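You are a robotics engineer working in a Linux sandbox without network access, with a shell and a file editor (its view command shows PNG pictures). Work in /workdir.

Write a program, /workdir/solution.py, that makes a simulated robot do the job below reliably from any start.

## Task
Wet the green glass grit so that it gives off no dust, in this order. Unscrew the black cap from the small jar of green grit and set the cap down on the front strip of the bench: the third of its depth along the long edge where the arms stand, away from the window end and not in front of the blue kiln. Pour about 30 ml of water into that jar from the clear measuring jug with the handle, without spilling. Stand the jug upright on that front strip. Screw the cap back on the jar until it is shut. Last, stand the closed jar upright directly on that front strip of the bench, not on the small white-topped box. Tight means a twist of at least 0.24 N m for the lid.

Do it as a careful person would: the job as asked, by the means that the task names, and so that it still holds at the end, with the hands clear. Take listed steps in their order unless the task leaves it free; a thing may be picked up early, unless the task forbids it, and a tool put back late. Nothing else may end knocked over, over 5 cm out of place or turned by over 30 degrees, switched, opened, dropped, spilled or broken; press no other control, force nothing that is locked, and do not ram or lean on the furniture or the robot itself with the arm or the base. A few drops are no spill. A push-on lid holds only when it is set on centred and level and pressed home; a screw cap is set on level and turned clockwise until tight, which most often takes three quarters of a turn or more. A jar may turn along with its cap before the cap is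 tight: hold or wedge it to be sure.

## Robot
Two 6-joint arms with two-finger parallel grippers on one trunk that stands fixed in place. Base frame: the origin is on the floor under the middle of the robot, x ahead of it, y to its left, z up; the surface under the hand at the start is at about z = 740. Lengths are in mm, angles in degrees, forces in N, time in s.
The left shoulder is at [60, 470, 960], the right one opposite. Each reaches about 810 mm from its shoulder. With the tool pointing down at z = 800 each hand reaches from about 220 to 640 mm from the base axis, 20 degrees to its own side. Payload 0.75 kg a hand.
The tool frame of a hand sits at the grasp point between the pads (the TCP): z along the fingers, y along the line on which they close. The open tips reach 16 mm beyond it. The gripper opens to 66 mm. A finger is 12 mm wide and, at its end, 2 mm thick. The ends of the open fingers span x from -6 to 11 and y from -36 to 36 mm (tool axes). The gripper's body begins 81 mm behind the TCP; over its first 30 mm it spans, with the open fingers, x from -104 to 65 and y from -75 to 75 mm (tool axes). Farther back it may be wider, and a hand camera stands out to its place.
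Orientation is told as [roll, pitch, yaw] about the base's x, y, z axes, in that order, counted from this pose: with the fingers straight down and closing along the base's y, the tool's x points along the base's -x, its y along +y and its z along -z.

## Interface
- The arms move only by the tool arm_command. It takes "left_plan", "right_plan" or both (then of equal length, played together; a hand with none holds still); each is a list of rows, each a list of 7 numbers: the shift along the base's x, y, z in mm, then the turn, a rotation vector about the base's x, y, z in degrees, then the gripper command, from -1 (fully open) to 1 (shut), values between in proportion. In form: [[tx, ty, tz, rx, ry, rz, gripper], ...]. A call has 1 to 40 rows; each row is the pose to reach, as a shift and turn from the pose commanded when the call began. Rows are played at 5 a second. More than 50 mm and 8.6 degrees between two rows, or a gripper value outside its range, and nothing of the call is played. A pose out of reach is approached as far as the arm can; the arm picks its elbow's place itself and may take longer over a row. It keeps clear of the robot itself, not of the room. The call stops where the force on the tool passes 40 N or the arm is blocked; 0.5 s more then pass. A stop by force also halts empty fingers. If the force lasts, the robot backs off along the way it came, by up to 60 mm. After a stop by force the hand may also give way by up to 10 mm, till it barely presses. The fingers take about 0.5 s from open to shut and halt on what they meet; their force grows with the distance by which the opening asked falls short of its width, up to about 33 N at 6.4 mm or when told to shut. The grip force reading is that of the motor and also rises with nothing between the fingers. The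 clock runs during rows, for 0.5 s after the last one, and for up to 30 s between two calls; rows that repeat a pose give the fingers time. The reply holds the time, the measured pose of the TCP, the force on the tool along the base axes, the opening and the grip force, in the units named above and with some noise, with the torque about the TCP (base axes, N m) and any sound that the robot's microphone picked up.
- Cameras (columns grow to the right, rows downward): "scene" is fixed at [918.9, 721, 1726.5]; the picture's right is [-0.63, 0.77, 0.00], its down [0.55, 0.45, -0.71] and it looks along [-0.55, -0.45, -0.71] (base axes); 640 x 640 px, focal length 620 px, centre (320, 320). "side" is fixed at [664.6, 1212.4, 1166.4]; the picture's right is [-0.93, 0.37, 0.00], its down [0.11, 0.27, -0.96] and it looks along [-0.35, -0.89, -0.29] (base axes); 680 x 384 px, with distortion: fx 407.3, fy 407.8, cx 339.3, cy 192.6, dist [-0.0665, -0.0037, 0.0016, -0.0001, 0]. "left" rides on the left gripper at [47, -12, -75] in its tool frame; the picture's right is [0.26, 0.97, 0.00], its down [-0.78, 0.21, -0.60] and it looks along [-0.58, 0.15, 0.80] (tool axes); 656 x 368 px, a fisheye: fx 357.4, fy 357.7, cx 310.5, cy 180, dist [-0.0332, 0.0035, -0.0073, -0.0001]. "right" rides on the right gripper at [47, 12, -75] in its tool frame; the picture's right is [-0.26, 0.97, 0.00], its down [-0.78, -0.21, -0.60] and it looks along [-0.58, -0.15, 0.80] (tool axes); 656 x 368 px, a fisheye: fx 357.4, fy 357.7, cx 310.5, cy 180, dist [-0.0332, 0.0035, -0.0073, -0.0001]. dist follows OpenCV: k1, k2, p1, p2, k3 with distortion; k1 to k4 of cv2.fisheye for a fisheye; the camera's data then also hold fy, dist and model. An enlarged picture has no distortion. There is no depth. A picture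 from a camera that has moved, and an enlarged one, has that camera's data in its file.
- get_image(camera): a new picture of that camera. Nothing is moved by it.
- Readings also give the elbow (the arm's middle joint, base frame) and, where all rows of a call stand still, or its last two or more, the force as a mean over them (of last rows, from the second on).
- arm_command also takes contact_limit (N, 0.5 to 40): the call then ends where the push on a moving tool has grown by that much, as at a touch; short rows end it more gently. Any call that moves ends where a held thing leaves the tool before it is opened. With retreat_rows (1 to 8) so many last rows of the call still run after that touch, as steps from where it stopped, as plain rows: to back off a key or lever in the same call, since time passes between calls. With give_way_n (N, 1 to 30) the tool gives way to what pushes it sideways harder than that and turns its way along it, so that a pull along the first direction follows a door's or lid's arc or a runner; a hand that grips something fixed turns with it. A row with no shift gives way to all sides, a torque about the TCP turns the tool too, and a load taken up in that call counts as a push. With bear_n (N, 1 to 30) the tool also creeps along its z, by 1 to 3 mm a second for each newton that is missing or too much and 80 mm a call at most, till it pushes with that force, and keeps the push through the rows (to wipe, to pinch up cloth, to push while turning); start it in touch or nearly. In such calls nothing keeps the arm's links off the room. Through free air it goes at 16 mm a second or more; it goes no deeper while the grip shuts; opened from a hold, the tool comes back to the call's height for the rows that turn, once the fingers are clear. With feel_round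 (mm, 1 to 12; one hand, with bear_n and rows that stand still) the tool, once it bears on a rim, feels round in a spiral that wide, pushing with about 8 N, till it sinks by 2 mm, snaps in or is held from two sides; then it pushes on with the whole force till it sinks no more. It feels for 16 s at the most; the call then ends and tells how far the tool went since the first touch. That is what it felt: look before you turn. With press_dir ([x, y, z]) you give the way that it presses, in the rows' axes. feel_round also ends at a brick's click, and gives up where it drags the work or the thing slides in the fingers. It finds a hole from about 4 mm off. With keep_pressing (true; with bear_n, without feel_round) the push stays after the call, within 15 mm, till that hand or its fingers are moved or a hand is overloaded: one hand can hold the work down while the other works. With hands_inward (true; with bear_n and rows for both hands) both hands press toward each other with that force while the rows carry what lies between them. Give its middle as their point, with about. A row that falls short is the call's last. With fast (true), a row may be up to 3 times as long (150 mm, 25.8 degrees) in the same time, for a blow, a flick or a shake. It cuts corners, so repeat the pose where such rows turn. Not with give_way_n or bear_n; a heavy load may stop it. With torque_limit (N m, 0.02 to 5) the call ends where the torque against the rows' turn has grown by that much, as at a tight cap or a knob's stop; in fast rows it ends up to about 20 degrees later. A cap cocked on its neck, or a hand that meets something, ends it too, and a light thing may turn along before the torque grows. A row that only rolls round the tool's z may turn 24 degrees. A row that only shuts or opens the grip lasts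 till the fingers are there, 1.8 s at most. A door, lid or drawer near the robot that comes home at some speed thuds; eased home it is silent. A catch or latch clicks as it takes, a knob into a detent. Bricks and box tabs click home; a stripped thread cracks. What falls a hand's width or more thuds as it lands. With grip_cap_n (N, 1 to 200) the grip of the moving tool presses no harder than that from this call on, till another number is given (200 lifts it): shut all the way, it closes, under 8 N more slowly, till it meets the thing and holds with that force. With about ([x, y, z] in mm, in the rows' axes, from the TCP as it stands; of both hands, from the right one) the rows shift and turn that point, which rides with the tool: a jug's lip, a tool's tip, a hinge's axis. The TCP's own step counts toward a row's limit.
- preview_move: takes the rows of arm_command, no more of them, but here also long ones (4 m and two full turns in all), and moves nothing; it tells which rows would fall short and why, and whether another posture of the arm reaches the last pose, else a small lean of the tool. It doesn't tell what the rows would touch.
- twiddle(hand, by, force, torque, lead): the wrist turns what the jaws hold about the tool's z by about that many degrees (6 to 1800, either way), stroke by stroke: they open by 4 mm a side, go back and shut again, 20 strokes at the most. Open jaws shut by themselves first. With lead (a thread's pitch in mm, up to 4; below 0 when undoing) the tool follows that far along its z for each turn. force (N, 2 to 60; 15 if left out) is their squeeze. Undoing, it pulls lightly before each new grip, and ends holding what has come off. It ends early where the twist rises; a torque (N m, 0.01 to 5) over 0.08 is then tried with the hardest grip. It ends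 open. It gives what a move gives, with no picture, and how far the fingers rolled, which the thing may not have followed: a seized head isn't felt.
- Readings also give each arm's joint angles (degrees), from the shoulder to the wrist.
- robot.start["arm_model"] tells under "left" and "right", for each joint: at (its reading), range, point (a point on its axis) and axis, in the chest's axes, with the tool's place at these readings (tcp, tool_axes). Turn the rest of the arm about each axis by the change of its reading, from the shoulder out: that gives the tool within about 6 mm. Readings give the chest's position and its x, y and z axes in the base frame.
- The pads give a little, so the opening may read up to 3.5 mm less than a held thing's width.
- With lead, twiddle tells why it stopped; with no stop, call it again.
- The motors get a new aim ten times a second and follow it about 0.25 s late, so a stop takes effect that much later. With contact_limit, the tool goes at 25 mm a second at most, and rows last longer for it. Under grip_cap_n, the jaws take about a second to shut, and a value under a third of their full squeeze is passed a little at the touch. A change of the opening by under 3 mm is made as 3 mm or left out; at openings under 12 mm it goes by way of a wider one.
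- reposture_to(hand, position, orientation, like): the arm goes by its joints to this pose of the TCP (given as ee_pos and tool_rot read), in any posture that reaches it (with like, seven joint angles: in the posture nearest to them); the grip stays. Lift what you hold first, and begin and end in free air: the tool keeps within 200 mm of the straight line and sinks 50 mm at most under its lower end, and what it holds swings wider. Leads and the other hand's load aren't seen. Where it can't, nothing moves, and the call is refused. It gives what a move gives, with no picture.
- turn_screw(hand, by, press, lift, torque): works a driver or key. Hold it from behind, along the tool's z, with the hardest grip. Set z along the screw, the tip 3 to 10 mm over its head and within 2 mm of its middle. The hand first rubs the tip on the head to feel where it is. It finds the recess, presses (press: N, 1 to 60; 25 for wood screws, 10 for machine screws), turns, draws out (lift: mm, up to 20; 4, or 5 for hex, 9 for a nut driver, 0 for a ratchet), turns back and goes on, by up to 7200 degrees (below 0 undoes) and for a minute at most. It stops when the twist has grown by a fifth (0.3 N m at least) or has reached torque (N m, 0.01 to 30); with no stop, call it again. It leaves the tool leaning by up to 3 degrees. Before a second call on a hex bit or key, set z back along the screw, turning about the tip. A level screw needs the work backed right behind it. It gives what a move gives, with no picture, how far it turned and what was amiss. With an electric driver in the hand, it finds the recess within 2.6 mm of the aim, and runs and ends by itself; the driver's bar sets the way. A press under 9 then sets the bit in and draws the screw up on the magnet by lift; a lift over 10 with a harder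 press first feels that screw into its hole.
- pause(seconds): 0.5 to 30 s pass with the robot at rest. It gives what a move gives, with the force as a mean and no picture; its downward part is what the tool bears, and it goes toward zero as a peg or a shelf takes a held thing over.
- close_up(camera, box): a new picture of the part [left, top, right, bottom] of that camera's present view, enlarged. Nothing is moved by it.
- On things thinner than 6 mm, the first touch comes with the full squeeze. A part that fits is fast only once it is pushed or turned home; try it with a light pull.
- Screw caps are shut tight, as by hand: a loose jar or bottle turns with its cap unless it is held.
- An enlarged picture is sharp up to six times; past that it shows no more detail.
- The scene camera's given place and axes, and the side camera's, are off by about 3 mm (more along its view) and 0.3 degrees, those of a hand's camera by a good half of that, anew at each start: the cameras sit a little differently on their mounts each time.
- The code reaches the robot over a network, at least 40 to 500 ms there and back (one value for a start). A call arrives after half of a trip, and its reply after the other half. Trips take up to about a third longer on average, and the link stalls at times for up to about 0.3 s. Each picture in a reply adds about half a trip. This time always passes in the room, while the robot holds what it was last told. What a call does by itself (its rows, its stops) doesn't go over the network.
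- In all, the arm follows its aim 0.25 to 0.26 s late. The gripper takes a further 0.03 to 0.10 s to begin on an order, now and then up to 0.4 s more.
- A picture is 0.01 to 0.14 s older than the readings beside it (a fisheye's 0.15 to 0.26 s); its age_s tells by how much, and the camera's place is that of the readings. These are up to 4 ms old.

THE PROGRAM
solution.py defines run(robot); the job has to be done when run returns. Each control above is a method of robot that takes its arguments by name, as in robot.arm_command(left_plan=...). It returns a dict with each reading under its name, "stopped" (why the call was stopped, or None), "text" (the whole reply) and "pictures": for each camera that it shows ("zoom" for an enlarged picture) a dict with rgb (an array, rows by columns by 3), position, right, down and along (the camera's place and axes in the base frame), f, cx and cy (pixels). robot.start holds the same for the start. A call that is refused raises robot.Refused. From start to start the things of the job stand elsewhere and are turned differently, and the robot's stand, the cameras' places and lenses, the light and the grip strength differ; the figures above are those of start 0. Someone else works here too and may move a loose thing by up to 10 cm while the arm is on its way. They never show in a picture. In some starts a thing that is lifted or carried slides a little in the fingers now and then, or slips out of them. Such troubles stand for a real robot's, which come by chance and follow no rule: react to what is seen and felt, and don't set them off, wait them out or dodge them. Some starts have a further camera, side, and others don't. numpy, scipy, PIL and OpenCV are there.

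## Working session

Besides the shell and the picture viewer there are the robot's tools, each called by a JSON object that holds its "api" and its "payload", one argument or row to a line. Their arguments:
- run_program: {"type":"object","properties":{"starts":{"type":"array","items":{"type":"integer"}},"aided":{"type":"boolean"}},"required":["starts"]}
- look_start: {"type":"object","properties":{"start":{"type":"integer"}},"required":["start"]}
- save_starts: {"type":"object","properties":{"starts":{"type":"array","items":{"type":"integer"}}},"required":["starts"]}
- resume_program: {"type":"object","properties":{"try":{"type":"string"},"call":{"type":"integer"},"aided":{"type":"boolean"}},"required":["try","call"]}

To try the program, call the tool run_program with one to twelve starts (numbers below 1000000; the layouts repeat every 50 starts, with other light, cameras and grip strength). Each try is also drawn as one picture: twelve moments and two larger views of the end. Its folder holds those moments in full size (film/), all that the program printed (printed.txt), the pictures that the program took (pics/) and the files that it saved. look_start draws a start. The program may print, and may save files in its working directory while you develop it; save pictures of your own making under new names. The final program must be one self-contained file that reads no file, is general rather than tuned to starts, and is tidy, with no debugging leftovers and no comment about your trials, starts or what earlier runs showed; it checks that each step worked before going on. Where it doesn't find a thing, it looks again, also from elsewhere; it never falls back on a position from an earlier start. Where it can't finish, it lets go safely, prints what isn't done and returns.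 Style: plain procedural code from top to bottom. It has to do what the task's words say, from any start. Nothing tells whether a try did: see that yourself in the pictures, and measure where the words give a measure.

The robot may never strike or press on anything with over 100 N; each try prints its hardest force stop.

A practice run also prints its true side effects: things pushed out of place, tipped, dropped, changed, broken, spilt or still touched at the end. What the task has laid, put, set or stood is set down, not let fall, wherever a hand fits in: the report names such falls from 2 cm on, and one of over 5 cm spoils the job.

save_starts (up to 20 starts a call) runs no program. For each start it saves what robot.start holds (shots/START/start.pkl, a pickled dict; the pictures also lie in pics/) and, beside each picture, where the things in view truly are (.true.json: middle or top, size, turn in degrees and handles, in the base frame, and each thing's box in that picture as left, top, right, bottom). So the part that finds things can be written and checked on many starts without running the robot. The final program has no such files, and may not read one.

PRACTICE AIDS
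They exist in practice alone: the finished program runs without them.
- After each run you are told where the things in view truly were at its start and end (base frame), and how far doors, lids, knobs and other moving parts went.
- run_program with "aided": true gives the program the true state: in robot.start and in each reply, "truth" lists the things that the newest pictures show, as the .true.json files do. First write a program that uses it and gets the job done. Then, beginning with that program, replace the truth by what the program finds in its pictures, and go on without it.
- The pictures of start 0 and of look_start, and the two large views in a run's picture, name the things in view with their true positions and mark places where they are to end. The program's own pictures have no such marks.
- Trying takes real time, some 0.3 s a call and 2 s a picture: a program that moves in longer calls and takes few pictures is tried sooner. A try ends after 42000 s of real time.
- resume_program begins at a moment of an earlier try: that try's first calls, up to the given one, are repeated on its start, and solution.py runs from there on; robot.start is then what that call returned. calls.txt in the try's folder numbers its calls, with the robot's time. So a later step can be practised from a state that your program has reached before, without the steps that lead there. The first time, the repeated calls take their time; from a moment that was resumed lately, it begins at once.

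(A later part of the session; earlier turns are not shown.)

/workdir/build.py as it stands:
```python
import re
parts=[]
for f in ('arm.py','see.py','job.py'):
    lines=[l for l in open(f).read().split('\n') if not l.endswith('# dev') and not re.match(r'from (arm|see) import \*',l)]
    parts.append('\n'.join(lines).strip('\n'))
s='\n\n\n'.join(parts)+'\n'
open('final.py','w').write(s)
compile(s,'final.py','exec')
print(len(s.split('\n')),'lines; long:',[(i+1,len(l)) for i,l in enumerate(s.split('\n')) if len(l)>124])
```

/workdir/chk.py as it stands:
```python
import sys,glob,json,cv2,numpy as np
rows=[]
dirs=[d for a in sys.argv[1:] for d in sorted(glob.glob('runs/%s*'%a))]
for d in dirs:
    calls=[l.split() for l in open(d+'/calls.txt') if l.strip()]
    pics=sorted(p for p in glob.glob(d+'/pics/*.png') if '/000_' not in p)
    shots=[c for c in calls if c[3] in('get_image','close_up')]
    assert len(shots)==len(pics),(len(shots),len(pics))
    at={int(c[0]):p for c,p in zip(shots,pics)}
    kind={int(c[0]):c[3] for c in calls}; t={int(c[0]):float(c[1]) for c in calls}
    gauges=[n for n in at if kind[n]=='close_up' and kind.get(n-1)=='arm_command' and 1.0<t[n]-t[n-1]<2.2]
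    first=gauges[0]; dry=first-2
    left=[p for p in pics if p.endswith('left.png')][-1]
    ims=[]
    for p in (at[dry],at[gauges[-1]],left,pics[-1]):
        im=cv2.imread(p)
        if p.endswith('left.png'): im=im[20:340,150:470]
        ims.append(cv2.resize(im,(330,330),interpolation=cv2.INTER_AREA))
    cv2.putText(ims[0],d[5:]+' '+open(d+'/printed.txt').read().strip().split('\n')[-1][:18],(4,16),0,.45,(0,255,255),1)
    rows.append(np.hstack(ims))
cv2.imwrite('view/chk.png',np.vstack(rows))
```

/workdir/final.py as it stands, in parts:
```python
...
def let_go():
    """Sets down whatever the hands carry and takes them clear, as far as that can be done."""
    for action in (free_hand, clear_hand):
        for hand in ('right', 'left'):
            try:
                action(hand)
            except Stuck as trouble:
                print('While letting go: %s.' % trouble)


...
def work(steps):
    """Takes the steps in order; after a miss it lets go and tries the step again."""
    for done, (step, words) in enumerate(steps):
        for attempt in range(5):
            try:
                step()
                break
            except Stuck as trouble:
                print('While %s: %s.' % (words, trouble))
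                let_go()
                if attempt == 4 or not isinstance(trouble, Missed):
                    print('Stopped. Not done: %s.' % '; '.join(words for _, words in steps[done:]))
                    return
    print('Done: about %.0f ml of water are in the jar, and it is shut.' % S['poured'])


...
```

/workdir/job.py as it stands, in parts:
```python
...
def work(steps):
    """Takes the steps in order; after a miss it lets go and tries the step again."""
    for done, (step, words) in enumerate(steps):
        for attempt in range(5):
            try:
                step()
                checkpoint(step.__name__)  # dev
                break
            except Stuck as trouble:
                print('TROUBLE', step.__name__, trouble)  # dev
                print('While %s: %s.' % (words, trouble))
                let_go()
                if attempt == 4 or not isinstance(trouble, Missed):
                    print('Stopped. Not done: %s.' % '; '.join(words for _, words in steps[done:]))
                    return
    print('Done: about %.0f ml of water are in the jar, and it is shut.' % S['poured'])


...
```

```bash
cd /workdir; awk '/ROUND 1/,/TROUBLE/' runs/050_start331/out.txt | awk '/CHECKPOINT picked/,/TROUBLE/' | grep -vE "^          left|centre<" | cut -c1-165; awk '/does not go over/{s=1} s&&n<14{n++;print}' runs/050_start331/out.txt | cut -c1-165
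```

```text
CHECKPOINT picked 221 real 664
   cap [-2.4  1.5  0. ] 0.83
   collar [ 324.7 -207.6  807. ] [ 0.4 -1.6 -0.2] 0.61
   disagreement [-3.8  0.1  0. ]
224 400.6 r reposture<go           [ 319.6 -211.9  962.2] q [  46.3    5.5  103.4   -2.3   70.4 -120.3] F [-9.4, -11.3, -4.3] [0.22, -0.3, 0.0] o 41.9
         true  lid [328, -210, 948, 15, 0]
225 402.9 r travel<bring_cap       [ 323.1 -203.7  917.3] q [  46.7    8.6  108.5   -2.2   59.6 -120.5] F [-1.8, -0.4, -0.7] [0.16, -0.26, 0.04] o 41.9
         true  lid [331, -202, 903, 15, 2]
226 404.7 r sink<bring_cap         [ 322.8 -204.   907.5] q [  46.7   10.1  108.5   -2.1   59.2 -120.5] F [-1.5, -2.9, 2.0] [0.21, -0.22, 0.05] o 41.9
         true  lid [331, -202, 893, 15, 1]
227 406.4 r sink<bring_cap         [ 322.7 -204.1  904.7] q [  46.7   10.4  108.6   -2.1   59.1 -120.5] F [1.0, 1.5, 6.8] [-0.19, 0.27, 0.0] o 41.9
         true  lid [330, -202, 890, 15, 1]
   collar [ 324.8 -207.6  807.1] [0.1 0.1 0. ] 0.67
   gap [ 3.4  1.9 80. ] guess [ 1.9  3.5 80.3] 0.51
         true  lid [329, -204, 889, 16, 0]
231 410.6 r sink<seat_cap          [ 319.7 -205.   902.3] q [  46.9   10.8  108.7   -2.2   59.6 -120.7] F [0.2, -1.2, 5.3] [-0.14, 0.03, 0.07] o 41.9
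         true  lid [327, -204, 888, 16, 0]
   collar [ 324.9 -207.8  806.8] [ 0.  -0.2 -0.2] 0.67
   gap [ 0.2  1.  77.5] guess [ 0.2  0.7 77.6] 0.56
         true  lid [327, -205, 886, 15, 0]
238 417.8 r sink<seat_cap          [ 321.  -204.7  899.3] q [  46.8   11.3  108.6   -2.2   59.3 -120.7] F [-2.9, -4.9, 13.9] [-0.39, 0.51, -0.01] o 42.0
         true  lid [329, -203, 885, 15, 2]
   collar [ 324.8 -207.6  806.6] [-0.1 -0.3 -0.4] 0.68
   gap [ 1.9  2.1 76.1] guess [ 1.4  1.3 74.5] 0.55
         true  lid [328, -203, 884, 15, 4]
         true  jar [325, -203, 843, -91, 0]  lid [326, -203, 884, 16, 5]
243 422.9 r sink<seat_cap          [ 316.  -203.9  895.8] q [  47.7   11.9  108.5   -2.6   60.  -120.4] F [2.5, 1.9, 6.3] [-0.29, 0.09, 0.06] o 41.9
         true  lid [324, -202, 882, 16, 5]
   collar [ 321.6 -207.7  807.4] [-0.6  0.5  0.4] 0.69
   gap [ 0.1  3.7 73.9] guess [-2.2 -0.1 71. ] 0.46
245 425.1 r sink<seat_cap          [ 315.2 -203.8  893.4] q [  47.6   12.2  108.6   -2.4   60.  -120.5] F [-1.6, -1.3, 10.1] [0.12, -0.4, 0.04] o 41.9
         true  jar [323, -203, 842, -91, 0]  lid [323, -203, 880, 16, 6]
   collar [ 320.6 -207.5  805.8] [ 0.3  0.3 -1.2] 0.68
   gap [ 0.5  3.9 73.6] guess [-0.2  2.1 70.6] 0.47
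247 427.4 r sink<seat_cap          [ 315.1 -203.8  893.2] q [  47.6   12.3  108.5   -2.3   60.1 -120.6] F [-6.5, -6.4, 11.2] [0.36, -0.49, -0.04] o 41.8
   collar [ 320.4 -207.4  805.7] [-0.1  0.1 -1.3] 0.69
   gap [ 0.6  3.8 73.5] guess [ 0.8  2.3 72.2] 0.47
249 429.6 r sink<seat_cap          [ 315.2 -203.6  893.2] q [  47.6   12.3  108.4   -2.3   60.2 -120.6] F [1.9, 1.4, 14.9] [-0.27, 0.06, -0.05] o 41.9
   collar [ 320.7 -207.4  805.5] [ 0.2  0.  -1.5] 0.68
   gap [ 0.5  4.2 73.8] guess [ 1.4  2.4 72.5] 0.47
251 432.0 r sink<seat_cap          [ 315.1 -203.4  893.1] q [  47.7   12.4  108.4   -2.3   60.2 -120.6] F [-1.5, -3.1, 13.2] [0.11, -0.27, 0.02] o 41.8
   collar [ 320.  -207.2  805.4] [-0.6  0.1 -1.6] 0.69
   gap [ 0.6  3.9 73.4] guess [ 1.1  2.6 72.5] 0.46
253 434.3 r sink<seat_cap          [ 315.1 -202.9  893. ] q [  47.7   12.5  108.2   -2.3   60.3 -120.5] F [2.9, 2.1, 19.4] [-0.19, 0.08, -0.07] o 41.9
   collar [ 320.  -206.9  805.2] [ 0.1  0.2 -1.8] 0.68
   gap [ 0.6  4.2 73.5] guess [ 1.1  2.8 72.3] 0.46
255 436.2 r unload<seat_cap        [ 315.  -203.   893.5] q [  47.7   12.4  108.2   -2.4   60.4 -120.6] F [-2.9, -3.4, 2.1] [0.42, -0.31, -0.01] o 41.8
TROUBLE shut_jar the cap does not go over the neck
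TROUBLE shut_jar the cap does not go over the neck
While shut: the cap does not go over the neck.
256 437.8 r move<shift             [ 312.8 -205.5  934.4] q [  47.7    8.8  104.6   -2.3   68.3 -120.7] F [-3.4, -2.2, -5.7] [0.07, -0.21, -0.01] o 41.8
          left [ 322.7 -205.7  842.1] [-1.2, 0.5, -0.3] 48.1
         true  jar [324, -201, 843, -91, 0]  lid [321, -204, 920, 16, 6]
257 440.6 r move<park_cap          [ 341.9 -365.9  936.1] q [  22.1   -5.7  122.3   -2.2   61.3 -118.2] F [8.2, 3.1, 1.9] [-0.05, 0.34, 0.01] o 41.9
          left [ 323.1 -205.6  842.1] [-0.7, 0.6, 0.3] 48.1
         true  lid [347, -366, 922, -12, 4]
258 443.2 r move<set_down          [ 338.1 -369.6  781.5] q [  21.8   16.1  132.4   -2.3   30.8 -118.3] F [-0.7, 1.5, 6.6] [-0.18, 0.31, 0.08] o 41.9
          left [ 323.2 -205.6  842.1] [0.7, 1.0, -0.7] 48.1
         true  lid [342, -369, 768, -12, 5]
259 445.7 r move<lower             [ 340.7 -368.2  761. ] q [  21.7   20.   132.6   -1.7   25.9 -118.7] F [-2.8, -1.2, 0.7] [-0.07, -0.45, 0.06] o 41.9
          left [ 323.5 -205.6  842.2] [-1.0, 2.5, 2.3] 48.1
   >> ["stopped in row 9 (right hand): the force on the tool changed by as much as was asked; the commanded pose now lies on the row's line, as far along as the tool
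```

```bash
cd /workdir; python3 - <<'E'
def sub(f,a,b,n=1):
    s=open(f).read(); assert s.count(a)==n,(f,a,s.count(a)); open(f,'w').write(s.replace(a,b))
sub('job.py','''            except Stuck as trouble:
                print('TROUBLE\'''','''            except (Stuck, ValueError) as trouble:
                print('TROUBLE\'''')
sub('job.py',"if attempt == 4 or not isinstance(trouble, Missed):","if attempt == 4 or type(trouble) is Stuck:")
sub('job.py','''            except Stuck as trouble:
                print('While letting''','''            except (Stuck, ValueError) as trouble:
                print('While letting''')
E
python3 build.py; python3 - <<'E'
import ast,re,collections,builtins
s=open('/workdir/final.py').read(); t=ast.parse(s)
used=collections.Counter(n.id for n in ast.walk(t) if isinstance(n,ast.Name) and isinstance(n.ctx,ast.Load))
top=[n.name for n in t.body if isinstance(n,(ast.FunctionDef,ast.ClassDef))]+[x.id for n in t.body if isinstance(n,ast.Assign) for x in n.targets if isinstance(x,ast.Name)]
print('unused top',[n for n in top if not used[n]]); print('dups',[n for n,c in collections.Counter(top).items() if c>1])
for f in t.body:
    if isinstance(f,ast.FunctionDef):
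        st={n.id for n in ast.walk(f) if isinstance(n,ast.Name) and isinstance(n.ctx,ast.Store)}|{a.arg for a in ast.walk(f) if isinstance(a,ast.arg)}
        ld={n.id for n in ast.walk(f) if isinstance(n,ast.Name) and isinstance(n.ctx,ast.Load)}
        inner={n.name for n in ast.walk(f) if isinstance(n,(ast.FunctionDef,ast.ExceptHandler))}
        if st-ld-{'_'}: print('unused in',f.name,st-ld-{'_'})
        u=ld-st-inner-set(top)-set(dir(builtins))-{'np','cv2','time','least_squares','Rotation'}
        if u: print('UNDEFINED in',f.name,u)
print(re.findall(r'.*(?:open\(|print\(|truth|checkpoint|dev\b).*',s))
E
cp final.py solution.py; cp final.py final_051.py; tail -62 final.py
```

```text
1516 lines; long: []
unused top ['run']
dups []
unused in box_top_outline {'eye'}
["                print('While letting go: %s.' % trouble)", "                print('While %s: %s.' % (words, trouble))", "                    print('Stopped. Not done: %s.' % '; '.join(words for _, words in steps[done:]))", "    print('Done: about %.0f ml of water are in the jar, and it is shut.' % S['poured'])"]
    clear_hand('left')
    carry_jar(S['park'])
    find('right', 'jar')
    if norm(S['jar'] - S['park']) > 40:
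        raise Missed('the jar does not stand where it was set down')


# ---- The job ----

def free_hand(hand):
    held, (P, R) = S['holds'][hand], pose(hand)
    if held == 'cap':
        park_cap()
    elif held == 'handle':
        return_jug()
    elif held == 'rim':
        set_down(hand, at_height(P, BENCH + RIM_GRIP), R)
    elif held == 'jar body':
        lower(hand, at_height(P, BENCH + BODY_GRIP - 10), R, 19, step=4, contact_limit=8)
        withdraw(hand)
    else:
        withdraw(hand)


def let_go():
    """Sets down whatever the hands carry and takes them clear, as far as that can be done."""
    for action in (free_hand, clear_hand):
        for hand in ('right', 'left'):
            try:
                action(hand)
            except (Stuck, ValueError) as trouble:
                print('While letting go: %s.' % trouble)


STEPS = [(survey, 'finding the jar and the jug'),
         (ready_jug, 'making room beside the jar'),
         (open_jar, 'unscrewing the cap and setting it down'),
         (wet_grit, 'pouring the water'),
         (stand_jug, 'standing the jug on the front strip'),
         (shut_jar, 'screwing the cap back on'),
         (stand_jar, 'standing the jar on the front strip')]


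def work(steps):
    """Takes the steps in order; after a miss it lets go and tries the step again."""
    for done, (step, words) in enumerate(steps):
        for attempt in range(5):
            try:
                step()
                break
            except (Stuck, ValueError) as trouble:
                print('While %s: %s.' % (words, trouble))
                let_go()
                if attempt == 4 or type(trouble) is Stuck:
                    print('Stopped. Not done: %s.' % '; '.join(words for _, words in steps[done:]))
                    return
    print('Done: about %.0f ml of water are in the jar, and it is shut.' % S['poured'])


def run(robot):
    begin(robot)
    work(STEPS)
```

{"api": "run_program", "payload": {
  "starts": [7001,7053,7107,7161,7214,7268,7320,7374,7426,7481,7535,7589]
}}

```text
start 7001: the program ran to its end; ended at 486 s after 221 calls; force stops 0; side effects: none; picture: runs/051_start7001/film.png
truly, at the start (base frame, mm): green frit jar middle [430.0, -150.0, 842.0], turned -90.0 degrees; lid middle [430.0, -150.0, 876.0], turned -90.0 degrees; bench front strip top [450.0, 150.0, 740.0], turned -90.0 degrees; measuring jug middle [413.0, 212.0, 812.0], turned -5.0 degrees; dark lens box middle [430.0, -150.0, 773.0], turned -90.0 degrees
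truly, at the end (base frame, mm): green frit jar middle [435.0, -318.0, 776.0], turned -107.0 degrees; lid middle [435.0, -318.0, 810.0], turned -15.0 degrees; bench front strip top [450.0, 150.0, 740.0], turned -90.0 degrees; measuring jug middle [491.0, 232.0, 812.0], turned 63.0 degrees; dark lens box middle [430.0, -150.0, 773.0], turned -90.0 degrees; lighter button middle [605.0, 237.0, 761.0], slid to -0.0 (shut 0.0, open 6.0); spark lighter middle [605.0, 208.0, 750.0], turned -90.0 degrees; coral base on its handle middle [624.0, 541.0, 767.0], turned -90.0 degrees; glass mashing tweezers middle [650.0, 225.0, 748.0], turned -90.0 degrees; scrap glass tin middle [650.0, -335.0, 770.0], turned -90.0 degrees; tweezer arm middle [662.0, 203.0, 748.0], turned to -0.0 degrees (shut 0.0, open 5.0)
truly, parts that move: lighter button slides from 0 (shut) to 6 (open) mm: -0 at the start, -0 to -0 on the way, -0 at the end; tweezer arm turns from 0 (shut) to 5 (open) degrees: -0 at the start, -0 to -0 on the way, -0 at the end; ultraviolet lamp slider slides from 0 (shut) to 8 (open) mm: -0 at the start, -0 to -0 on the way, -0 at the end; kiln door turns from 0 (shut) to 92 (open) degrees: 0 at the start, 0 to 0 on the way, 0 at the end; kiln rod flap turns from 0 (shut) to 120 (open) degrees: -0 at the start, -0 to -0 on the way, -0 at the end; top drawer slides from 0 (shut) to 290 (open) mm: 0 at the start, 0 to 0 on the way, 0 at the end
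Done: about 29 ml of water are in the jar, and it is shut.

start 7053: the program ran to its end; ended at 398 s after 223 calls; force stops 0; side effects: none; picture: runs/051_start7053/film.png
truly, at the start (base frame, mm): green frit jar middle [430.0, -200.0, 842.0], turned -90.0 degrees; lid middle [430.0, -200.0, 876.0], turned -90.0 degrees; bench front strip top [450.0, 100.0, 740.0], turned -90.0 degrees; measuring jug middle [468.0, 162.0, 812.0], turned 1.0 degrees; dark lens box middle [430.0, -200.0, 773.0], turned -90.0 degrees
truly, at the end (base frame, mm): green frit jar middle [440.0, -364.0, 776.0], turned -109.0 degrees; lid middle [440.0, -364.0, 810.0], turned -17.0 degrees; bench front strip top [450.0, 100.0, 740.0], turned -90.0 degrees; measuring jug middle [486.0, 231.0, 812.0], turned 64.0 degrees; dark lens box middle [430.0, -199.0, 773.0], turned -90.0 degrees; lighter button middle [605.0, 187.0, 761.0], slid to -0.0 (shut 0.0, open 6.0); spark lighter middle [605.0, 157.0, 750.0], turned -90.0 degrees; coral base on its handle middle [624.0, 491.0, 767.0], turned -90.0 degrees; glass mashing tweezers middle [650.0, 175.0, 748.0], turned -90.0 degrees
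truly, parts that move: ultraviolet lamp slider slides from 0 (shut) to 8 (open) mm: -0 at the start, -0 to -0 on the way, -0 at the end; lighter button slides from 0 (shut) to 6 (open) mm: -0 at the start, -0 to -0 on the way, -0 at the end; tweezer arm turns from 0 (shut) to 5 (open) degrees: -0 at the start, -0 to -0 on the way, -0 at the end; kiln door turns from 0 (shut) to 92 (open) degrees: 0 at the start, 0 to 0 on the way, 0 at the end
Done: about 27 ml of water are in the jar, and it is shut.

start 7107: the program ran to its end; ended at 403 s after 235 calls; force stops 0; side effects: none; picture: runs/051_start7107/film.png
truly, at the start (base frame, mm): green frit jar middle [430.0, -100.0, 842.0], turned -90.0 degrees; lid middle [430.0, -100.0, 876.0], turned -90.0 degrees; bench front strip top [450.0, 200.0, 740.0], turned -90.0 degrees; measuring jug middle [388.0, 182.0, 812.0], turned 4.0 degrees; dark lens box middle [430.0, -100.0, 773.0], turned -90.0 degrees
truly, at the end (base frame, mm): green frit jar middle [444.0, -268.0, 776.0], turned -106.0 degrees; lid middle [444.0, -268.0, 810.0], turned -24.0 degrees; bench front strip top [450.0, 200.0, 740.0], turned -90.0 degrees; measuring jug middle [488.0, 251.0, 812.0], turned 66.0 degrees; dark lens box middle [430.0, -100.0, 773.0], turned -90.0 degrees; lighter button middle [605.0, 287.0, 761.0], slid to -0.0 (shut 0.0, open 6.0); spark lighter middle [605.0, 258.0, 750.0], turned -90.0 degrees; glass mashing tweezers middle [650.0, 275.0, 748.0], turned -90.0 degrees; scrap glass tin middle [650.0, -285.0, 770.0], turned -90.0 degrees; sea green rod end middle [642.0, -285.0, 747.0], turned -92.0 degrees; tweezer arm middle [662.0, 253.0, 748.0], turned to -0.0 degrees (shut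 0.0, open 5.0)
truly, parts that move: lighter button slides from 0 (shut) to 6 (open) mm: -0 at the start, -0 to -0 on the way, -0 at the end; ultraviolet lamp slider slides from 0 (shut) to 8 (open) mm: -0 at the start, -0 to -0 on the way, -0 at the end; tweezer arm turns from 0 (shut) to 5 (open) degrees: -0 at the start, -0 to -0 on the way, -0 at the end; kiln door turns from 0 (shut) to 92 (open) degrees: 0 at the start, 0 to 0 on the way, 0 at the end; kiln rod flap turns from 0 (shut) to 120 (open) degrees: -0 at the start, -0 to -0 on the way, -0 at the end; top drawer slides from 0 (shut) to 290 (open) mm: 0 at the start, 0 to 0 on the way, 0 at the end
Done: about 27 ml of water are in the jar, and it is shut.

start 7161: the program ran to its end; ended at 425 s after 244 calls; force stops 0; side effects: none; picture: runs/051_start7161/film.png
truly, at the start (base frame, mm): green frit jar middle [380.0, -200.0, 842.0], turned -90.0 degrees; lid middle [380.0, -200.0, 876.0], turned -90.0 degrees; bench front strip top [400.0, 100.0, 740.0], turned -90.0 degrees; measuring jug middle [370.0, 185.0, 812.0], turned 159.0 degrees; dark lens box middle [380.0, -200.0, 773.0], turned -90.0 degrees; lid middle [635.0, -195.0, 810.0], turned -90.0 degrees; ultraviolet lamp slider middle [555.0, -79.0, 769.0], slid to -0.0 (shut 0.0, open 8.0); quench jar middle [625.0, -280.0, 790.0], turned -90.0 degrees; ultraviolet hand lamp middle [555.0, -77.0, 754.0], turned -90.0 degrees; lid middle [650.0, -130.0, 810.0], turned -90.0 degrees; coral frit jar middle [635.0, -195.0, 776.0], turned -90.0 degrees; cobalt rod end middle [576.0, -385.0, 747.0], turned -100.0 degrees; lighter button middle [555.0, 187.0, 761.0], slid to -0.0 (shut 0.0, open 6.0); scrap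 glass tin middle [600.0, -385.0, 770.0], turned -90.0 degrees; sea green rod end middle [592.0, -385.0, 747.0], turned -92.0 degrees
truly, at the end (base frame, mm): green frit jar middle [390.0, -365.0, 776.0], turned -112.0 degrees; lid middle [390.0, -365.0, 810.0], turned -21.0 degrees; bench front strip top [400.0, 100.0, 740.0], turned -90.0 degrees; measuring jug middle [437.0, 173.0, 812.0], turned 69.0 degrees; dark lens box middle [380.0, -200.0, 773.0], turned -90.0 degrees; lighter button middle [555.0, 187.0, 761.0], slid to -0.0 (shut 0.0, open 6.0); spark lighter middle [555.0, 158.0, 750.0], turned -90.0 degrees; coral base on its handle middle [574.0, 491.0, 767.0], turned -90.0 degrees; glass mashing tweezers middle [600.0, 175.0, 748.0], turned -90.0 degrees; tweezer arm middle [612.0, 153.0, 748.0], turned to -0.0 degrees (shut 0.0, open 5.0); tungsten pick middle [645.0, 190.0, 747.0], turned -90.0 degrees; cobalt rod end middle [576.0, -385.0, 747.0], turned -100.0 degrees
truly, parts that move: ultraviolet lamp slider slides from 0 (shut) to 8 (open) mm: -0 at the start, -0 to -0 on the way, -0 at the end; lighter button slides from 0 (shut) to 6 (open) mm: -0 at the start, -0 to -0 on the way, -0 at the end; tweezer arm turns from 0 (shut) to 5 (open) degrees: -0 at the start, -0 to -0 on the way, -0 at the end; kiln rod flap turns from 0 (shut) to 120 (open) degrees: -0 at the start, -0 to -0 on the way, -0 at the end; kiln door turns from 0 (shut) to 92 (open) degrees: 0 at the start, 0 to 0 on the way, 0 at the end
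Done: about 28 ml of water are in the jar, and it is shut.

start 7214: the program ran to its end; ended at 479 s after 235 calls; force stops 0; side effects: none; picture: runs/051_start7214/film.png
truly, at the start (base frame, mm): green frit jar middle [380.0, -150.0, 842.0], turned -90.0 degrees; lid middle [380.0, -150.0, 876.0], turned -90.0 degrees; bench front strip top [400.0, 150.0, 740.0], turned -90.0 degrees; measuring jug middle [422.0, 109.0, 812.0], turned -178.0 degrees; dark lens box middle [380.0, -150.0, 773.0], turned -90.0 degrees; ultraviolet lamp slider middle [555.0, -29.0, 769.0], slid to -0.0 (shut 0.0, open 8.0); ultraviolet hand lamp middle [555.0, -27.0, 754.0], turned -90.0 degrees; lighter button middle [555.0, 237.0, 761.0], slid to -0.0 (shut 0.0, open 6.0)
truly, at the end (base frame, mm): green frit jar middle [393.0, -316.0, 776.0], turned -112.0 degrees; lid middle [393.0, -316.0, 810.0], turned -13.0 degrees; bench front strip top [400.0, 150.0, 740.0], turned -90.0 degrees; measuring jug middle [451.0, 169.0, 812.0], turned 63.0 degrees; lighter button middle [555.0, 237.0, 761.0], slid to -0.0 (shut 0.0, open 6.0); spark lighter middle [555.0, 207.0, 750.0], turned -90.0 degrees; dark lens box middle [380.0, -149.0, 773.0], turned -90.0 degrees; coral base on its handle middle [574.0, 541.0, 767.0], turned -90.0 degrees; glass mashing tweezers middle [600.0, 225.0, 748.0], turned -90.0 degrees; tweezer arm middle [612.0, 203.0, 748.0], turned to -0.0 degrees (shut 0.0, open 5.0); tungsten pick middle [645.0, 240.0, 747.0], turned -90.0 degrees; scrap glass tin middle [600.0, -335.0, 770.0], turned -90.0 degrees
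truly, parts that move: ultraviolet lamp slider slides from 0 (shut) to 8 (open) mm: -0 at the start, -0 to -0 on the way, -0 at the end; lighter button slides from 0 (shut) to 6 (open) mm: -0 at the start, -0 to -0 on the way, -0 at the end; tweezer arm turns from 0 (shut) to 5 (open) degrees: -0 at the start, -0 to -0 on the way, -0 at the end; kiln door turns from 0 (shut) to 92 (open) degrees: 0 at the start, 0 to 0 on the way, 0 at the end; kiln rod flap turns from 0 (shut) to 120 (open) degrees: -0 at the start, -0 to -0 on the way, -0 at the end; top drawer slides from 0 (shut) to 290 (open) mm: 0 at the start, 0 to 0 on the way, 0 at the end
Done: about 27 ml of water are in the jar, and it is shut.

start 7268: the program ran to its end; ended at 432 s after 227 calls; force stops 0; side effects: none; picture: runs/051_start7268/film.png
truly, at the start (base frame, mm): green frit jar middle [380.0, -150.0, 842.0], turned -90.0 degrees; lid middle [380.0, -150.0, 876.0], turned -90.0 degrees; bench front strip top [400.0, 150.0, 740.0], turned -90.0 degrees; measuring jug middle [413.0, 114.0, 812.0], turned -119.0 degrees; dark lens box middle [380.0, -150.0, 773.0], turned -90.0 degrees; ultraviolet lamp slider middle [555.0, -29.0, 769.0], slid to -0.0 (shut 0.0, open 8.0); ultraviolet hand lamp middle [555.0, -27.0, 754.0], turned -90.0 degrees; lid middle [635.0, -145.0, 810.0], turned -90.0 degrees
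truly, at the end (base frame, mm): green frit jar middle [392.0, -316.0, 776.0], turned -108.0 degrees; lid middle [392.0, -316.0, 810.0], turned -19.0 degrees; bench front strip top [400.0, 150.0, 740.0], turned -90.0 degrees; measuring jug middle [437.0, 161.0, 812.0], turned 70.0 degrees; lighter button middle [555.0, 237.0, 761.0], slid to -0.0 (shut 0.0, open 6.0); spark lighter middle [555.0, 208.0, 750.0], turned -90.0 degrees; dark lens box middle [380.0, -150.0, 773.0], turned -90.0 degrees; glass mashing tweezers middle [600.0, 225.0, 748.0], turned -90.0 degrees; coral base on its handle middle [574.0, 541.0, 767.0], turned -90.0 degrees; tweezer arm middle [612.0, 203.0, 748.0], turned to -0.0 degrees (shut 0.0, open 5.0); tungsten pick middle [645.0, 240.0, 747.0], turned -90.0 degrees; cobalt rod end middle [576.0, -335.0, 747.0], turned -100.0 degrees; scrap glass tin middle [600.0, -335.0, 770.0], turned -90.0 degrees
truly, parts that move: ultraviolet lamp slider slides from 0 (shut) to 8 (open) mm: -0 at the start, -0 to -0 on the way, -0 at the end; lighter button slides from 0 (shut) to 6 (open) mm: -0 at the start, -0 to -0 on the way, -0 at the end; tweezer arm turns from 0 (shut) to 5 (open) degrees: -0 at the start, -0 to -0 on the way, -0 at the end; kiln door turns from 0 (shut) to 92 (open) degrees: 0 at the start, 0 to 0 on the way, 0 at the end
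Done: about 31 ml of water are in the jar, and it is shut.

start 7320: the program ran to its end; ended at 402 s after 240 calls; force stops 0; side effects: none; picture: runs/051_start7320/film.png
truly, at the start (base frame, mm): green frit jar middle [380.0, -200.0, 842.0], turned -90.0 degrees; lid middle [380.0, -200.0, 876.0], turned -90.0 degrees; bench front strip top [400.0, 100.0, 740.0], turned -90.0 degrees; measuring jug middle [367.0, 46.0, 812.0], turned -64.0 degrees; dark lens box middle [380.0, -200.0, 773.0], turned -90.0 degrees; lid middle [635.0, -195.0, 810.0], turned -90.0 degrees; ultraviolet hand lamp middle [555.0, -77.0, 754.0], turned -90.0 degrees; quench jar middle [625.0, -280.0, 790.0], turned -90.0 degrees; lid middle [650.0, -130.0, 810.0], turned -90.0 degrees; coral frit jar middle [635.0, -195.0, 776.0], turned -90.0 degrees; scrap glass tin middle [600.0, -385.0, 770.0], turned -90.0 degrees; cobalt frit jar middle [650.0, -130.0, 776.0], turned -90.0 degrees
truly, at the end (base frame, mm): green frit jar middle [390.0, -368.0, 776.0], turned -113.0 degrees; lid middle [390.0, -368.0, 810.0], turned -19.0 degrees; bench front strip top [400.0, 100.0, 740.0], turned -90.0 degrees; measuring jug middle [428.0, 168.0, 812.0], turned 68.0 degrees; dark lens box middle [380.0, -199.0, 773.0], turned -90.0 degrees; lighter button middle [555.0, 187.0, 761.0], slid to -0.0 (shut 0.0, open 6.0); spark lighter middle [555.0, 158.0, 750.0], turned -90.0 degrees; coral base on its handle middle [574.0, 491.0, 767.0], turned -90.0 degrees; glass mashing tweezers middle [600.0, 175.0, 748.0], turned -90.0 degrees; tweezer arm middle [612.0, 153.0, 748.0], turned to -0.0 degrees (shut 0.0, open 5.0); tungsten pick middle [645.0, 190.0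, 747.0], turned -90.0 degrees
truly, parts that move: lighter button slides from 0 (shut) to 6 (open) mm: -0 at the start, -0 to -0 on the way, -0 at the end; tweezer arm turns from 0 (shut) to 5 (open) degrees: -0 at the start, -0 to -0 on the way, -0 at the end; ultraviolet lamp slider slides from 0 (shut) to 8 (open) mm: -0 at the start, -0 to -0 on the way, -0 at the end; kiln door turns from 0 (shut) to 92 (open) degrees: 0 at the start, 0 to 0 on the way, 0 at the end; kiln rod flap turns from 0 (shut) to 120 (open) degrees: -0 at the start, -0 to -0 on the way, -0 at the end; top drawer slides from 0 (shut) to 290 (open) mm: 0 at the start, 0 to 0 on the way, 0 at the end
Done: about 30 ml of water are in the jar, and it is shut.

start 7374: the program ran to its end; ended at 492 s after 228 calls; force stops 0; side effects: none; picture: runs/051_start7374/film.png
truly, at the start (base frame, mm): green frit jar middle [330.0, -150.0, 842.0], turned -90.0 degrees; lid middle [330.0, -150.0, 876.0], turned -90.0 degrees; bench front strip top [350.0, 150.0, 740.0], turned -90.0 degrees; measuring jug middle [370.0, 223.0, 812.0], turned -23.0 degrees; dark lens box middle [330.0, -150.0, 773.0], turned -90.0 degrees; ultraviolet lamp slider middle [505.0, -29.0, 769.0], slid to -0.0 (shut 0.0, open 8.0); ultraviolet hand lamp middle [505.0, -27.0, 754.0], turned -90.0 degrees; lid middle [585.0, -145.0, 810.0], turned -90.0 degrees; lighter button middle [505.0, 237.0, 761.0], slid to -0.0 (shut 0.0, open 6.0); lid middle [600.0, -80.0, 810.0], turned -90.0 degrees; spark lighter middle [505.0, 208.0, 750.0], turned -90.0 degrees; coral frit jar middle [585.0, -145.0, 776.0], turned -90.0 degrees; quench jar middle [575.0, -230.0, 790.0], turned -90.0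 degrees
truly, at the end (base frame, mm): green frit jar middle [345.0, -317.0, 776.0], turned -114.0 degrees; lid middle [345.0, -317.0, 810.0], turned -21.0 degrees; bench front strip top [350.0, 150.0, 740.0], turned -90.0 degrees; measuring jug middle [396.0, 126.0, 812.0], turned 50.0 degrees; lighter button middle [505.0, 237.0, 761.0], slid to -0.0 (shut 0.0, open 6.0); spark lighter middle [505.0, 208.0, 750.0], turned -90.0 degrees; coral base on its handle middle [524.0, 541.0, 767.0], turned -90.0 degrees; glass mashing tweezers middle [550.0, 225.0, 748.0], turned -90.0 degrees; dark lens box middle [330.0, -149.0, 773.0], turned -90.0 degrees; tweezer arm middle [562.0, 203.0, 748.0], turned to -0.0 degrees (shut 0.0, open 5.0); tungsten pick middle [595.0, 240.0, 747.0], turned -90.0 degrees; graphite reamer middle [625.0, 238.0, 749.0], turned -90.0 degrees; cobalt rod end middle [526.0, -335.0, 747.0], turned -100.0 degrees
truly, parts that move: ultraviolet lamp slider slides from 0 (shut) to 8 (open) mm: -0 at the start, -0 to -0 on the way, -0 at the end; lighter button slides from 0 (shut) to 6 (open) mm: -0 at the start, -0 to -0 on the way, -0 at the end; tweezer arm turns from 0 (shut) to 5 (open) degrees: -0 at the start, -0 to -0 on the way, -0 at the end; kiln door turns from 0 (shut) to 92 (open) degrees: 0 at the start, 0 to 0 on the way, 0 at the end
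Done: about 33 ml of water are in the jar, and it is shut.

start 7426: the program ran to its end; ended at 458 s after 227 calls; force stops 0; side effects: none; picture: runs/051_start7426/film.png
truly, at the start (base frame, mm): green frit jar middle [330.0, -150.0, 842.0], turned -90.0 degrees; lid middle [330.0, -150.0, 876.0], turned -90.0 degrees; bench front strip top [350.0, 150.0, 740.0], turned -90.0 degrees; measuring jug middle [335.0, 214.0, 812.0], turned -129.0 degrees; dark lens box middle [330.0, -150.0, 773.0], turned -90.0 degrees; lid middle [585.0, -145.0, 810.0], turned -90.0 degrees; quench jar middle [575.0, -230.0, 790.0], turned -90.0 degrees; lid middle [600.0, -80.0, 810.0], turned -90.0 degrees; ultraviolet hand lamp middle [505.0, -27.0, 754.0], turned -90.0 degrees; lighter button middle [505.0, 237.0, 761.0], slid to -0.0 (shut 0.0, open 6.0); coral frit jar middle [585.0, -145.0, 776.0], turned -90.0 degrees; spark lighter middle [505.0, 207.0, 750.0], turned -90.0 degrees; scrap glass tin middle [550.0, -335.0, 770.0], turned -90.0 degrees; cobalt frit jar middle [600.0, -80.0, 776.0], turned -90.0 degrees
truly, at the end (base frame, mm): green frit jar middle [337.0, -317.0, 776.0], turned -107.0 degrees; lid middle [337.0, -317.0, 810.0], turned -20.0 degrees; bench front strip top [350.0, 150.0, 740.0], turned -90.0 degrees; measuring jug middle [405.0, 135.0, 812.0], turned 49.0 degrees; lighter button middle [505.0, 237.0, 761.0], slid to -0.0 (shut 0.0, open 6.0); spark lighter middle [505.0, 207.0, 750.0], turned -90.0 degrees; glass mashing tweezers middle [550.0, 225.0, 748.0], turned -90.0 degrees; coral base on its handle middle [524.0, 541.0, 767.0], turned -90.0 degrees; dark lens box middle [330.0, -149.0, 773.0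], turned -90.0 degrees; tweezer arm middle [562.0, 203.0, 748.0], turned to -0.0 degrees (shut 0.0, open 5.0); tungsten pick middle [595.0, 240.0, 747.0], turned -90.0 degrees; graphite reamer middle [625.0, 237.0, 749.0], turned -90.0 degrees; scrap glass tin middle [550.0, -335.0, 770.0], turned -90.0 degrees
truly, parts that move: lighter button slides from 0 (shut) to 6 (open) mm: -0 at the start, -0 to -0 on the way, -0 at the end; ultraviolet lamp slider slides from 0 (shut) to 8 (open) mm: -0 at the start, -0 to -0 on the way, -0 at the end; tweezer arm turns from 0 (shut) to 5 (open) degrees: -0 at the start, -0 to -0 on the way, -0 at the end; kiln door turns from 0 (shut) to 92 (open) degrees: 0 at the start, 0 to 0 on the way, 0 at the end
Done: about 30 ml of water are in the jar, and it is shut.

start 7481: the program ran to its end; ended at 463 s after 238 calls; force stops 0; side effects: none; picture: runs/051_start7481/film.png
truly, at the start (base frame, mm): green frit jar middle [330.0, -200.0, 842.0], turned -90.0 degrees; lid middle [330.0, -200.0, 876.0], turned -90.0 degrees; bench front strip top [350.0, 100.0, 740.0], turned -90.0 degrees; measuring jug middle [318.0, 40.0, 812.0], turned -99.0 degrees; scrap glass tin middle [550.0, -385.0, 770.0], turned -90.0 degrees; coral base on its handle middle [524.0, 491.0, 767.0], turned -90.0 degrees; quench jar middle [575.0, -280.0, 790.0], turned -90.0 degrees; sea green rod end middle [542.0, -385.0, 747.0], turned -92.0 degrees; kiln door middle [610.0, -634.0, 918.0], turned to 0.0 degrees (shut 0.0, open 92.0); lid middle [585.0, -195.0, 810.0], turned -90.0 degrees; coral rod end middle [558.0, -385.0, 747.0], turned -84.0 degrees; dark lens box middle [330.0, -200.0, 773.0], turned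 -90.0 degrees; white rod end middle [574.0, -385.0, 747.0], turned -76.0 degrees; coral frit jar middle [585.0, -195.0, 776.0], turned -90.0 degrees; kiln rod flap middle [584.0, -650.0, 843.0], turned to -0.0 degrees (shut 0.0, open 120.0); lid middle [600.0, -130.0, 810.0], turned -90.0 degrees
truly, at the end (base frame, mm): green frit jar middle [335.0, -364.0, 776.0], turned -114.0 degrees; lid middle [335.0, -364.0, 810.0], turned -35.0 degrees; bench front strip top [350.0, 100.0, 740.0], turned -90.0 degrees; measuring jug middle [406.0, 115.0, 812.0], turned 58.0 degrees; lighter button middle [505.0, 187.0, 761.0], slid to -0.0 (shut 0.0, open 6.0); coral base on its handle middle [524.0, 491.0, 767.0], turned -90.0 degrees; spark lighter middle [505.0, 157.0, 750.0], turned -90.0 degrees; dark lens box middle [330.0, -200.0, 773.0], turned -90.0 degrees; glass mashing tweezers middle [550.0, 175.0, 748.0], turned -90.0 degrees; tungsten pick middle [595.0, 190.0, 747.0], turned -90.0 degrees; tweezer arm middle [562.0, 153.0, 748.0], turned to -0.0 degrees (shut 0.0, open 5.0); graphite reamer middle [625.0, 187.0, 749.0], turned -90.0 degrees
truly, parts that move: kiln door turns from 0 (shut) to 92 (open) degrees: 0 at the start, 0 to 0 on the way, 0 at the end; kiln rod flap turns from 0 (shut) to 120 (open) degrees: -0 at the start, -0 to -0 on the way, -0 at the end; hood fan switch turns from 0 (shut) to 90 (open) degrees: 0 at the start, 0 to 0 on the way, 0 at the end; ultraviolet lamp slider slides from 0 (shut) to 8 (open) mm: -0 at the start, -0 to -0 on the way, -0 at the end; lighter button slides from 0 (shut) to 6 (open) mm: -0 at the start, -0 to -0 on the way, -0 at the end; tweezer arm turns from 0 (shut) to 5 (open) degrees: -0 at the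 start, -0 to -0 on the way, -0 at the end; top drawer slides from 0 (shut) to 290 (open) mm: 0 at the start, 0 to 0 on the way, 0 at the end
Done: about 28 ml of water are in the jar, and it is shut.

start 7535: the program ran to its end; ended at 446 s after 243 calls; force stops 0; side effects: none; picture: runs/051_start7535/film.png
truly, at the start (base frame, mm): green frit jar middle [380.0, -200.0, 842.0], turned -90.0 degrees; lid middle [380.0, -200.0, 876.0], turned -90.0 degrees; bench front strip top [400.0, 100.0, 740.0], turned -90.0 degrees; measuring jug middle [371.0, 130.0, 812.0], turned 105.0 degrees; dark lens box middle [380.0, -200.0, 773.0], turned -90.0 degrees; ultraviolet lamp slider middle [555.0, -79.0, 769.0], slid to -0.0 (shut 0.0, open 8.0); lighter button middle [555.0, 187.0, 761.0], slid to -0.0 (shut 0.0, open 6.0); ultraviolet hand lamp middle [555.0, -77.0, 754.0], turned -90.0 degrees; lid middle [635.0, -195.0, 810.0], turned -90.0 degrees
truly, at the end (base frame, mm): green frit jar middle [392.0, -370.0, 776.0], turned -118.0 degrees; lid middle [392.0, -370.0, 810.0], turned -22.0 degrees; bench front strip top [400.0, 100.0, 740.0], turned -90.0 degrees; measuring jug middle [429.0, 175.0, 812.0], turned 65.0 degrees; dark lens box middle [380.0, -200.0, 773.0], turned -90.0 degrees; coral base on its handle middle [574.0, 491.0, 767.0], turned -90.0 degrees; lighter button middle [555.0, 187.0, 761.0], slid to -0.0 (shut 0.0, open 6.0); spark lighter middle [555.0, 157.0, 750.0], turned -90.0 degrees; glass mashing tweezers middle [600.0, 175.0, 748.0], turned -90.0 degrees; tungsten pick middle [645.0, 190.0, 747.0], turned -90.0 degrees; tweezer arm middle [612.0, 153.0, 748.0], turned to -0.0 degrees (shut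 0.0, open 5.0); scrap glass tin middle [600.0, -385.0, 770.0], turned -90.0 degrees
truly, parts that move: ultraviolet lamp slider slides from 0 (shut) to 8 (open) mm: -0 at the start, -0 to -0 on the way, -0 at the end; lighter button slides from 0 (shut) to 6 (open) mm: -0 at the start, -0 to -0 on the way, -0 at the end; tweezer arm turns from 0 (shut) to 5 (open) degrees: -0 at the start, -0 to -0 on the way, -0 at the end; kiln door turns from 0 (shut) to 92 (open) degrees: 0 at the start, 0 to 0 on the way, 0 at the end; kiln rod flap turns from 0 (shut) to 120 (open) degrees: -0 at the start, -0 to -0 on the way, -0 at the end; top drawer slides from 0 (shut) to 290 (open) mm: 0 at the start, 0 to 0 on the way, 0 at the end
Done: about 29 ml of water are in the jar, and it is shut.

start 7589: the program ran to its end; ended at 422 s after 223 calls; force stops 0; side effects: none; picture: runs/051_start7589/film.png
truly, at the start (base frame, mm): green frit jar middle [430.0, -150.0, 842.0], turned -90.0 degrees; lid middle [430.0, -150.0, 876.0], turned -90.0 degrees; bench front strip top [450.0, 150.0, 740.0], turned -90.0 degrees; measuring jug middle [407.0, 88.0, 812.0], turned 1.0 degrees; dark lens box middle [430.0, -150.0, 773.0], turned -90.0 degrees
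truly, at the end (base frame, mm): green frit jar middle [442.0, -316.0, 776.0], turned -109.0 degrees; lid middle [442.0, -316.0, 810.0], turned -7.0 degrees; bench front strip top [450.0, 150.0, 740.0], turned -90.0 degrees; measuring jug middle [496.0, 251.0, 812.0], turned 68.0 degrees; dark lens box middle [430.0, -150.0, 773.0], turned -90.0 degrees; lighter button middle [605.0, 237.0, 761.0], slid to -0.0 (shut 0.0, open 6.0); spark lighter middle [605.0, 207.0, 750.0], turned -90.0 degrees; coral base on its handle middle [624.0, 541.0, 767.0], turned -90.0 degrees; glass mashing tweezers middle [650.0, 225.0, 748.0], turned -90.0 degrees; scrap glass tin middle [650.0, -335.0, 770.0], turned -90.0 degrees
truly, parts that move: ultraviolet lamp slider slides from 0 (shut) to 8 (open) mm: -0 at the start, -0 to -0 on the way, -0 at the end; lighter button slides from 0 (shut) to 6 (open) mm: -0 at the start, -0 to -0 on the way, -0 at the end; tweezer arm turns from 0 (shut) to 5 (open) degrees: -0 at the start, -0 to -0 on the way, -0 at the end; kiln door turns from 0 (shut) to 92 (open) degrees: 0 at the start, 0 to 0 on the way, 0 at the end; kiln rod flap turns from 0 (shut) to 120 (open) degrees: -0 at the start, -0 to -0 on the way, -0 at the end; top drawer slides from 0 (shut) to 290 (open) mm: 0 at the start, 0 to 0 on the way, 0 at the end
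Done: about 29 ml of water are in the jar, and it is shut.
```

```bash
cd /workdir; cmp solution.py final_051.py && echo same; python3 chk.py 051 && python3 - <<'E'
import cv2,numpy as np
im=cv2.imread('/workdir/view/chk.png'); h=im.shape[0]//2
two=np.hstack([im[:h],im[h:]])
cv2.imwrite('/workdir/view/chk2.png',cv2.resize(two,None,fx=.75,fy=.75,interpolation=cv2.INTER_AREA))
E
```

```text
same
```

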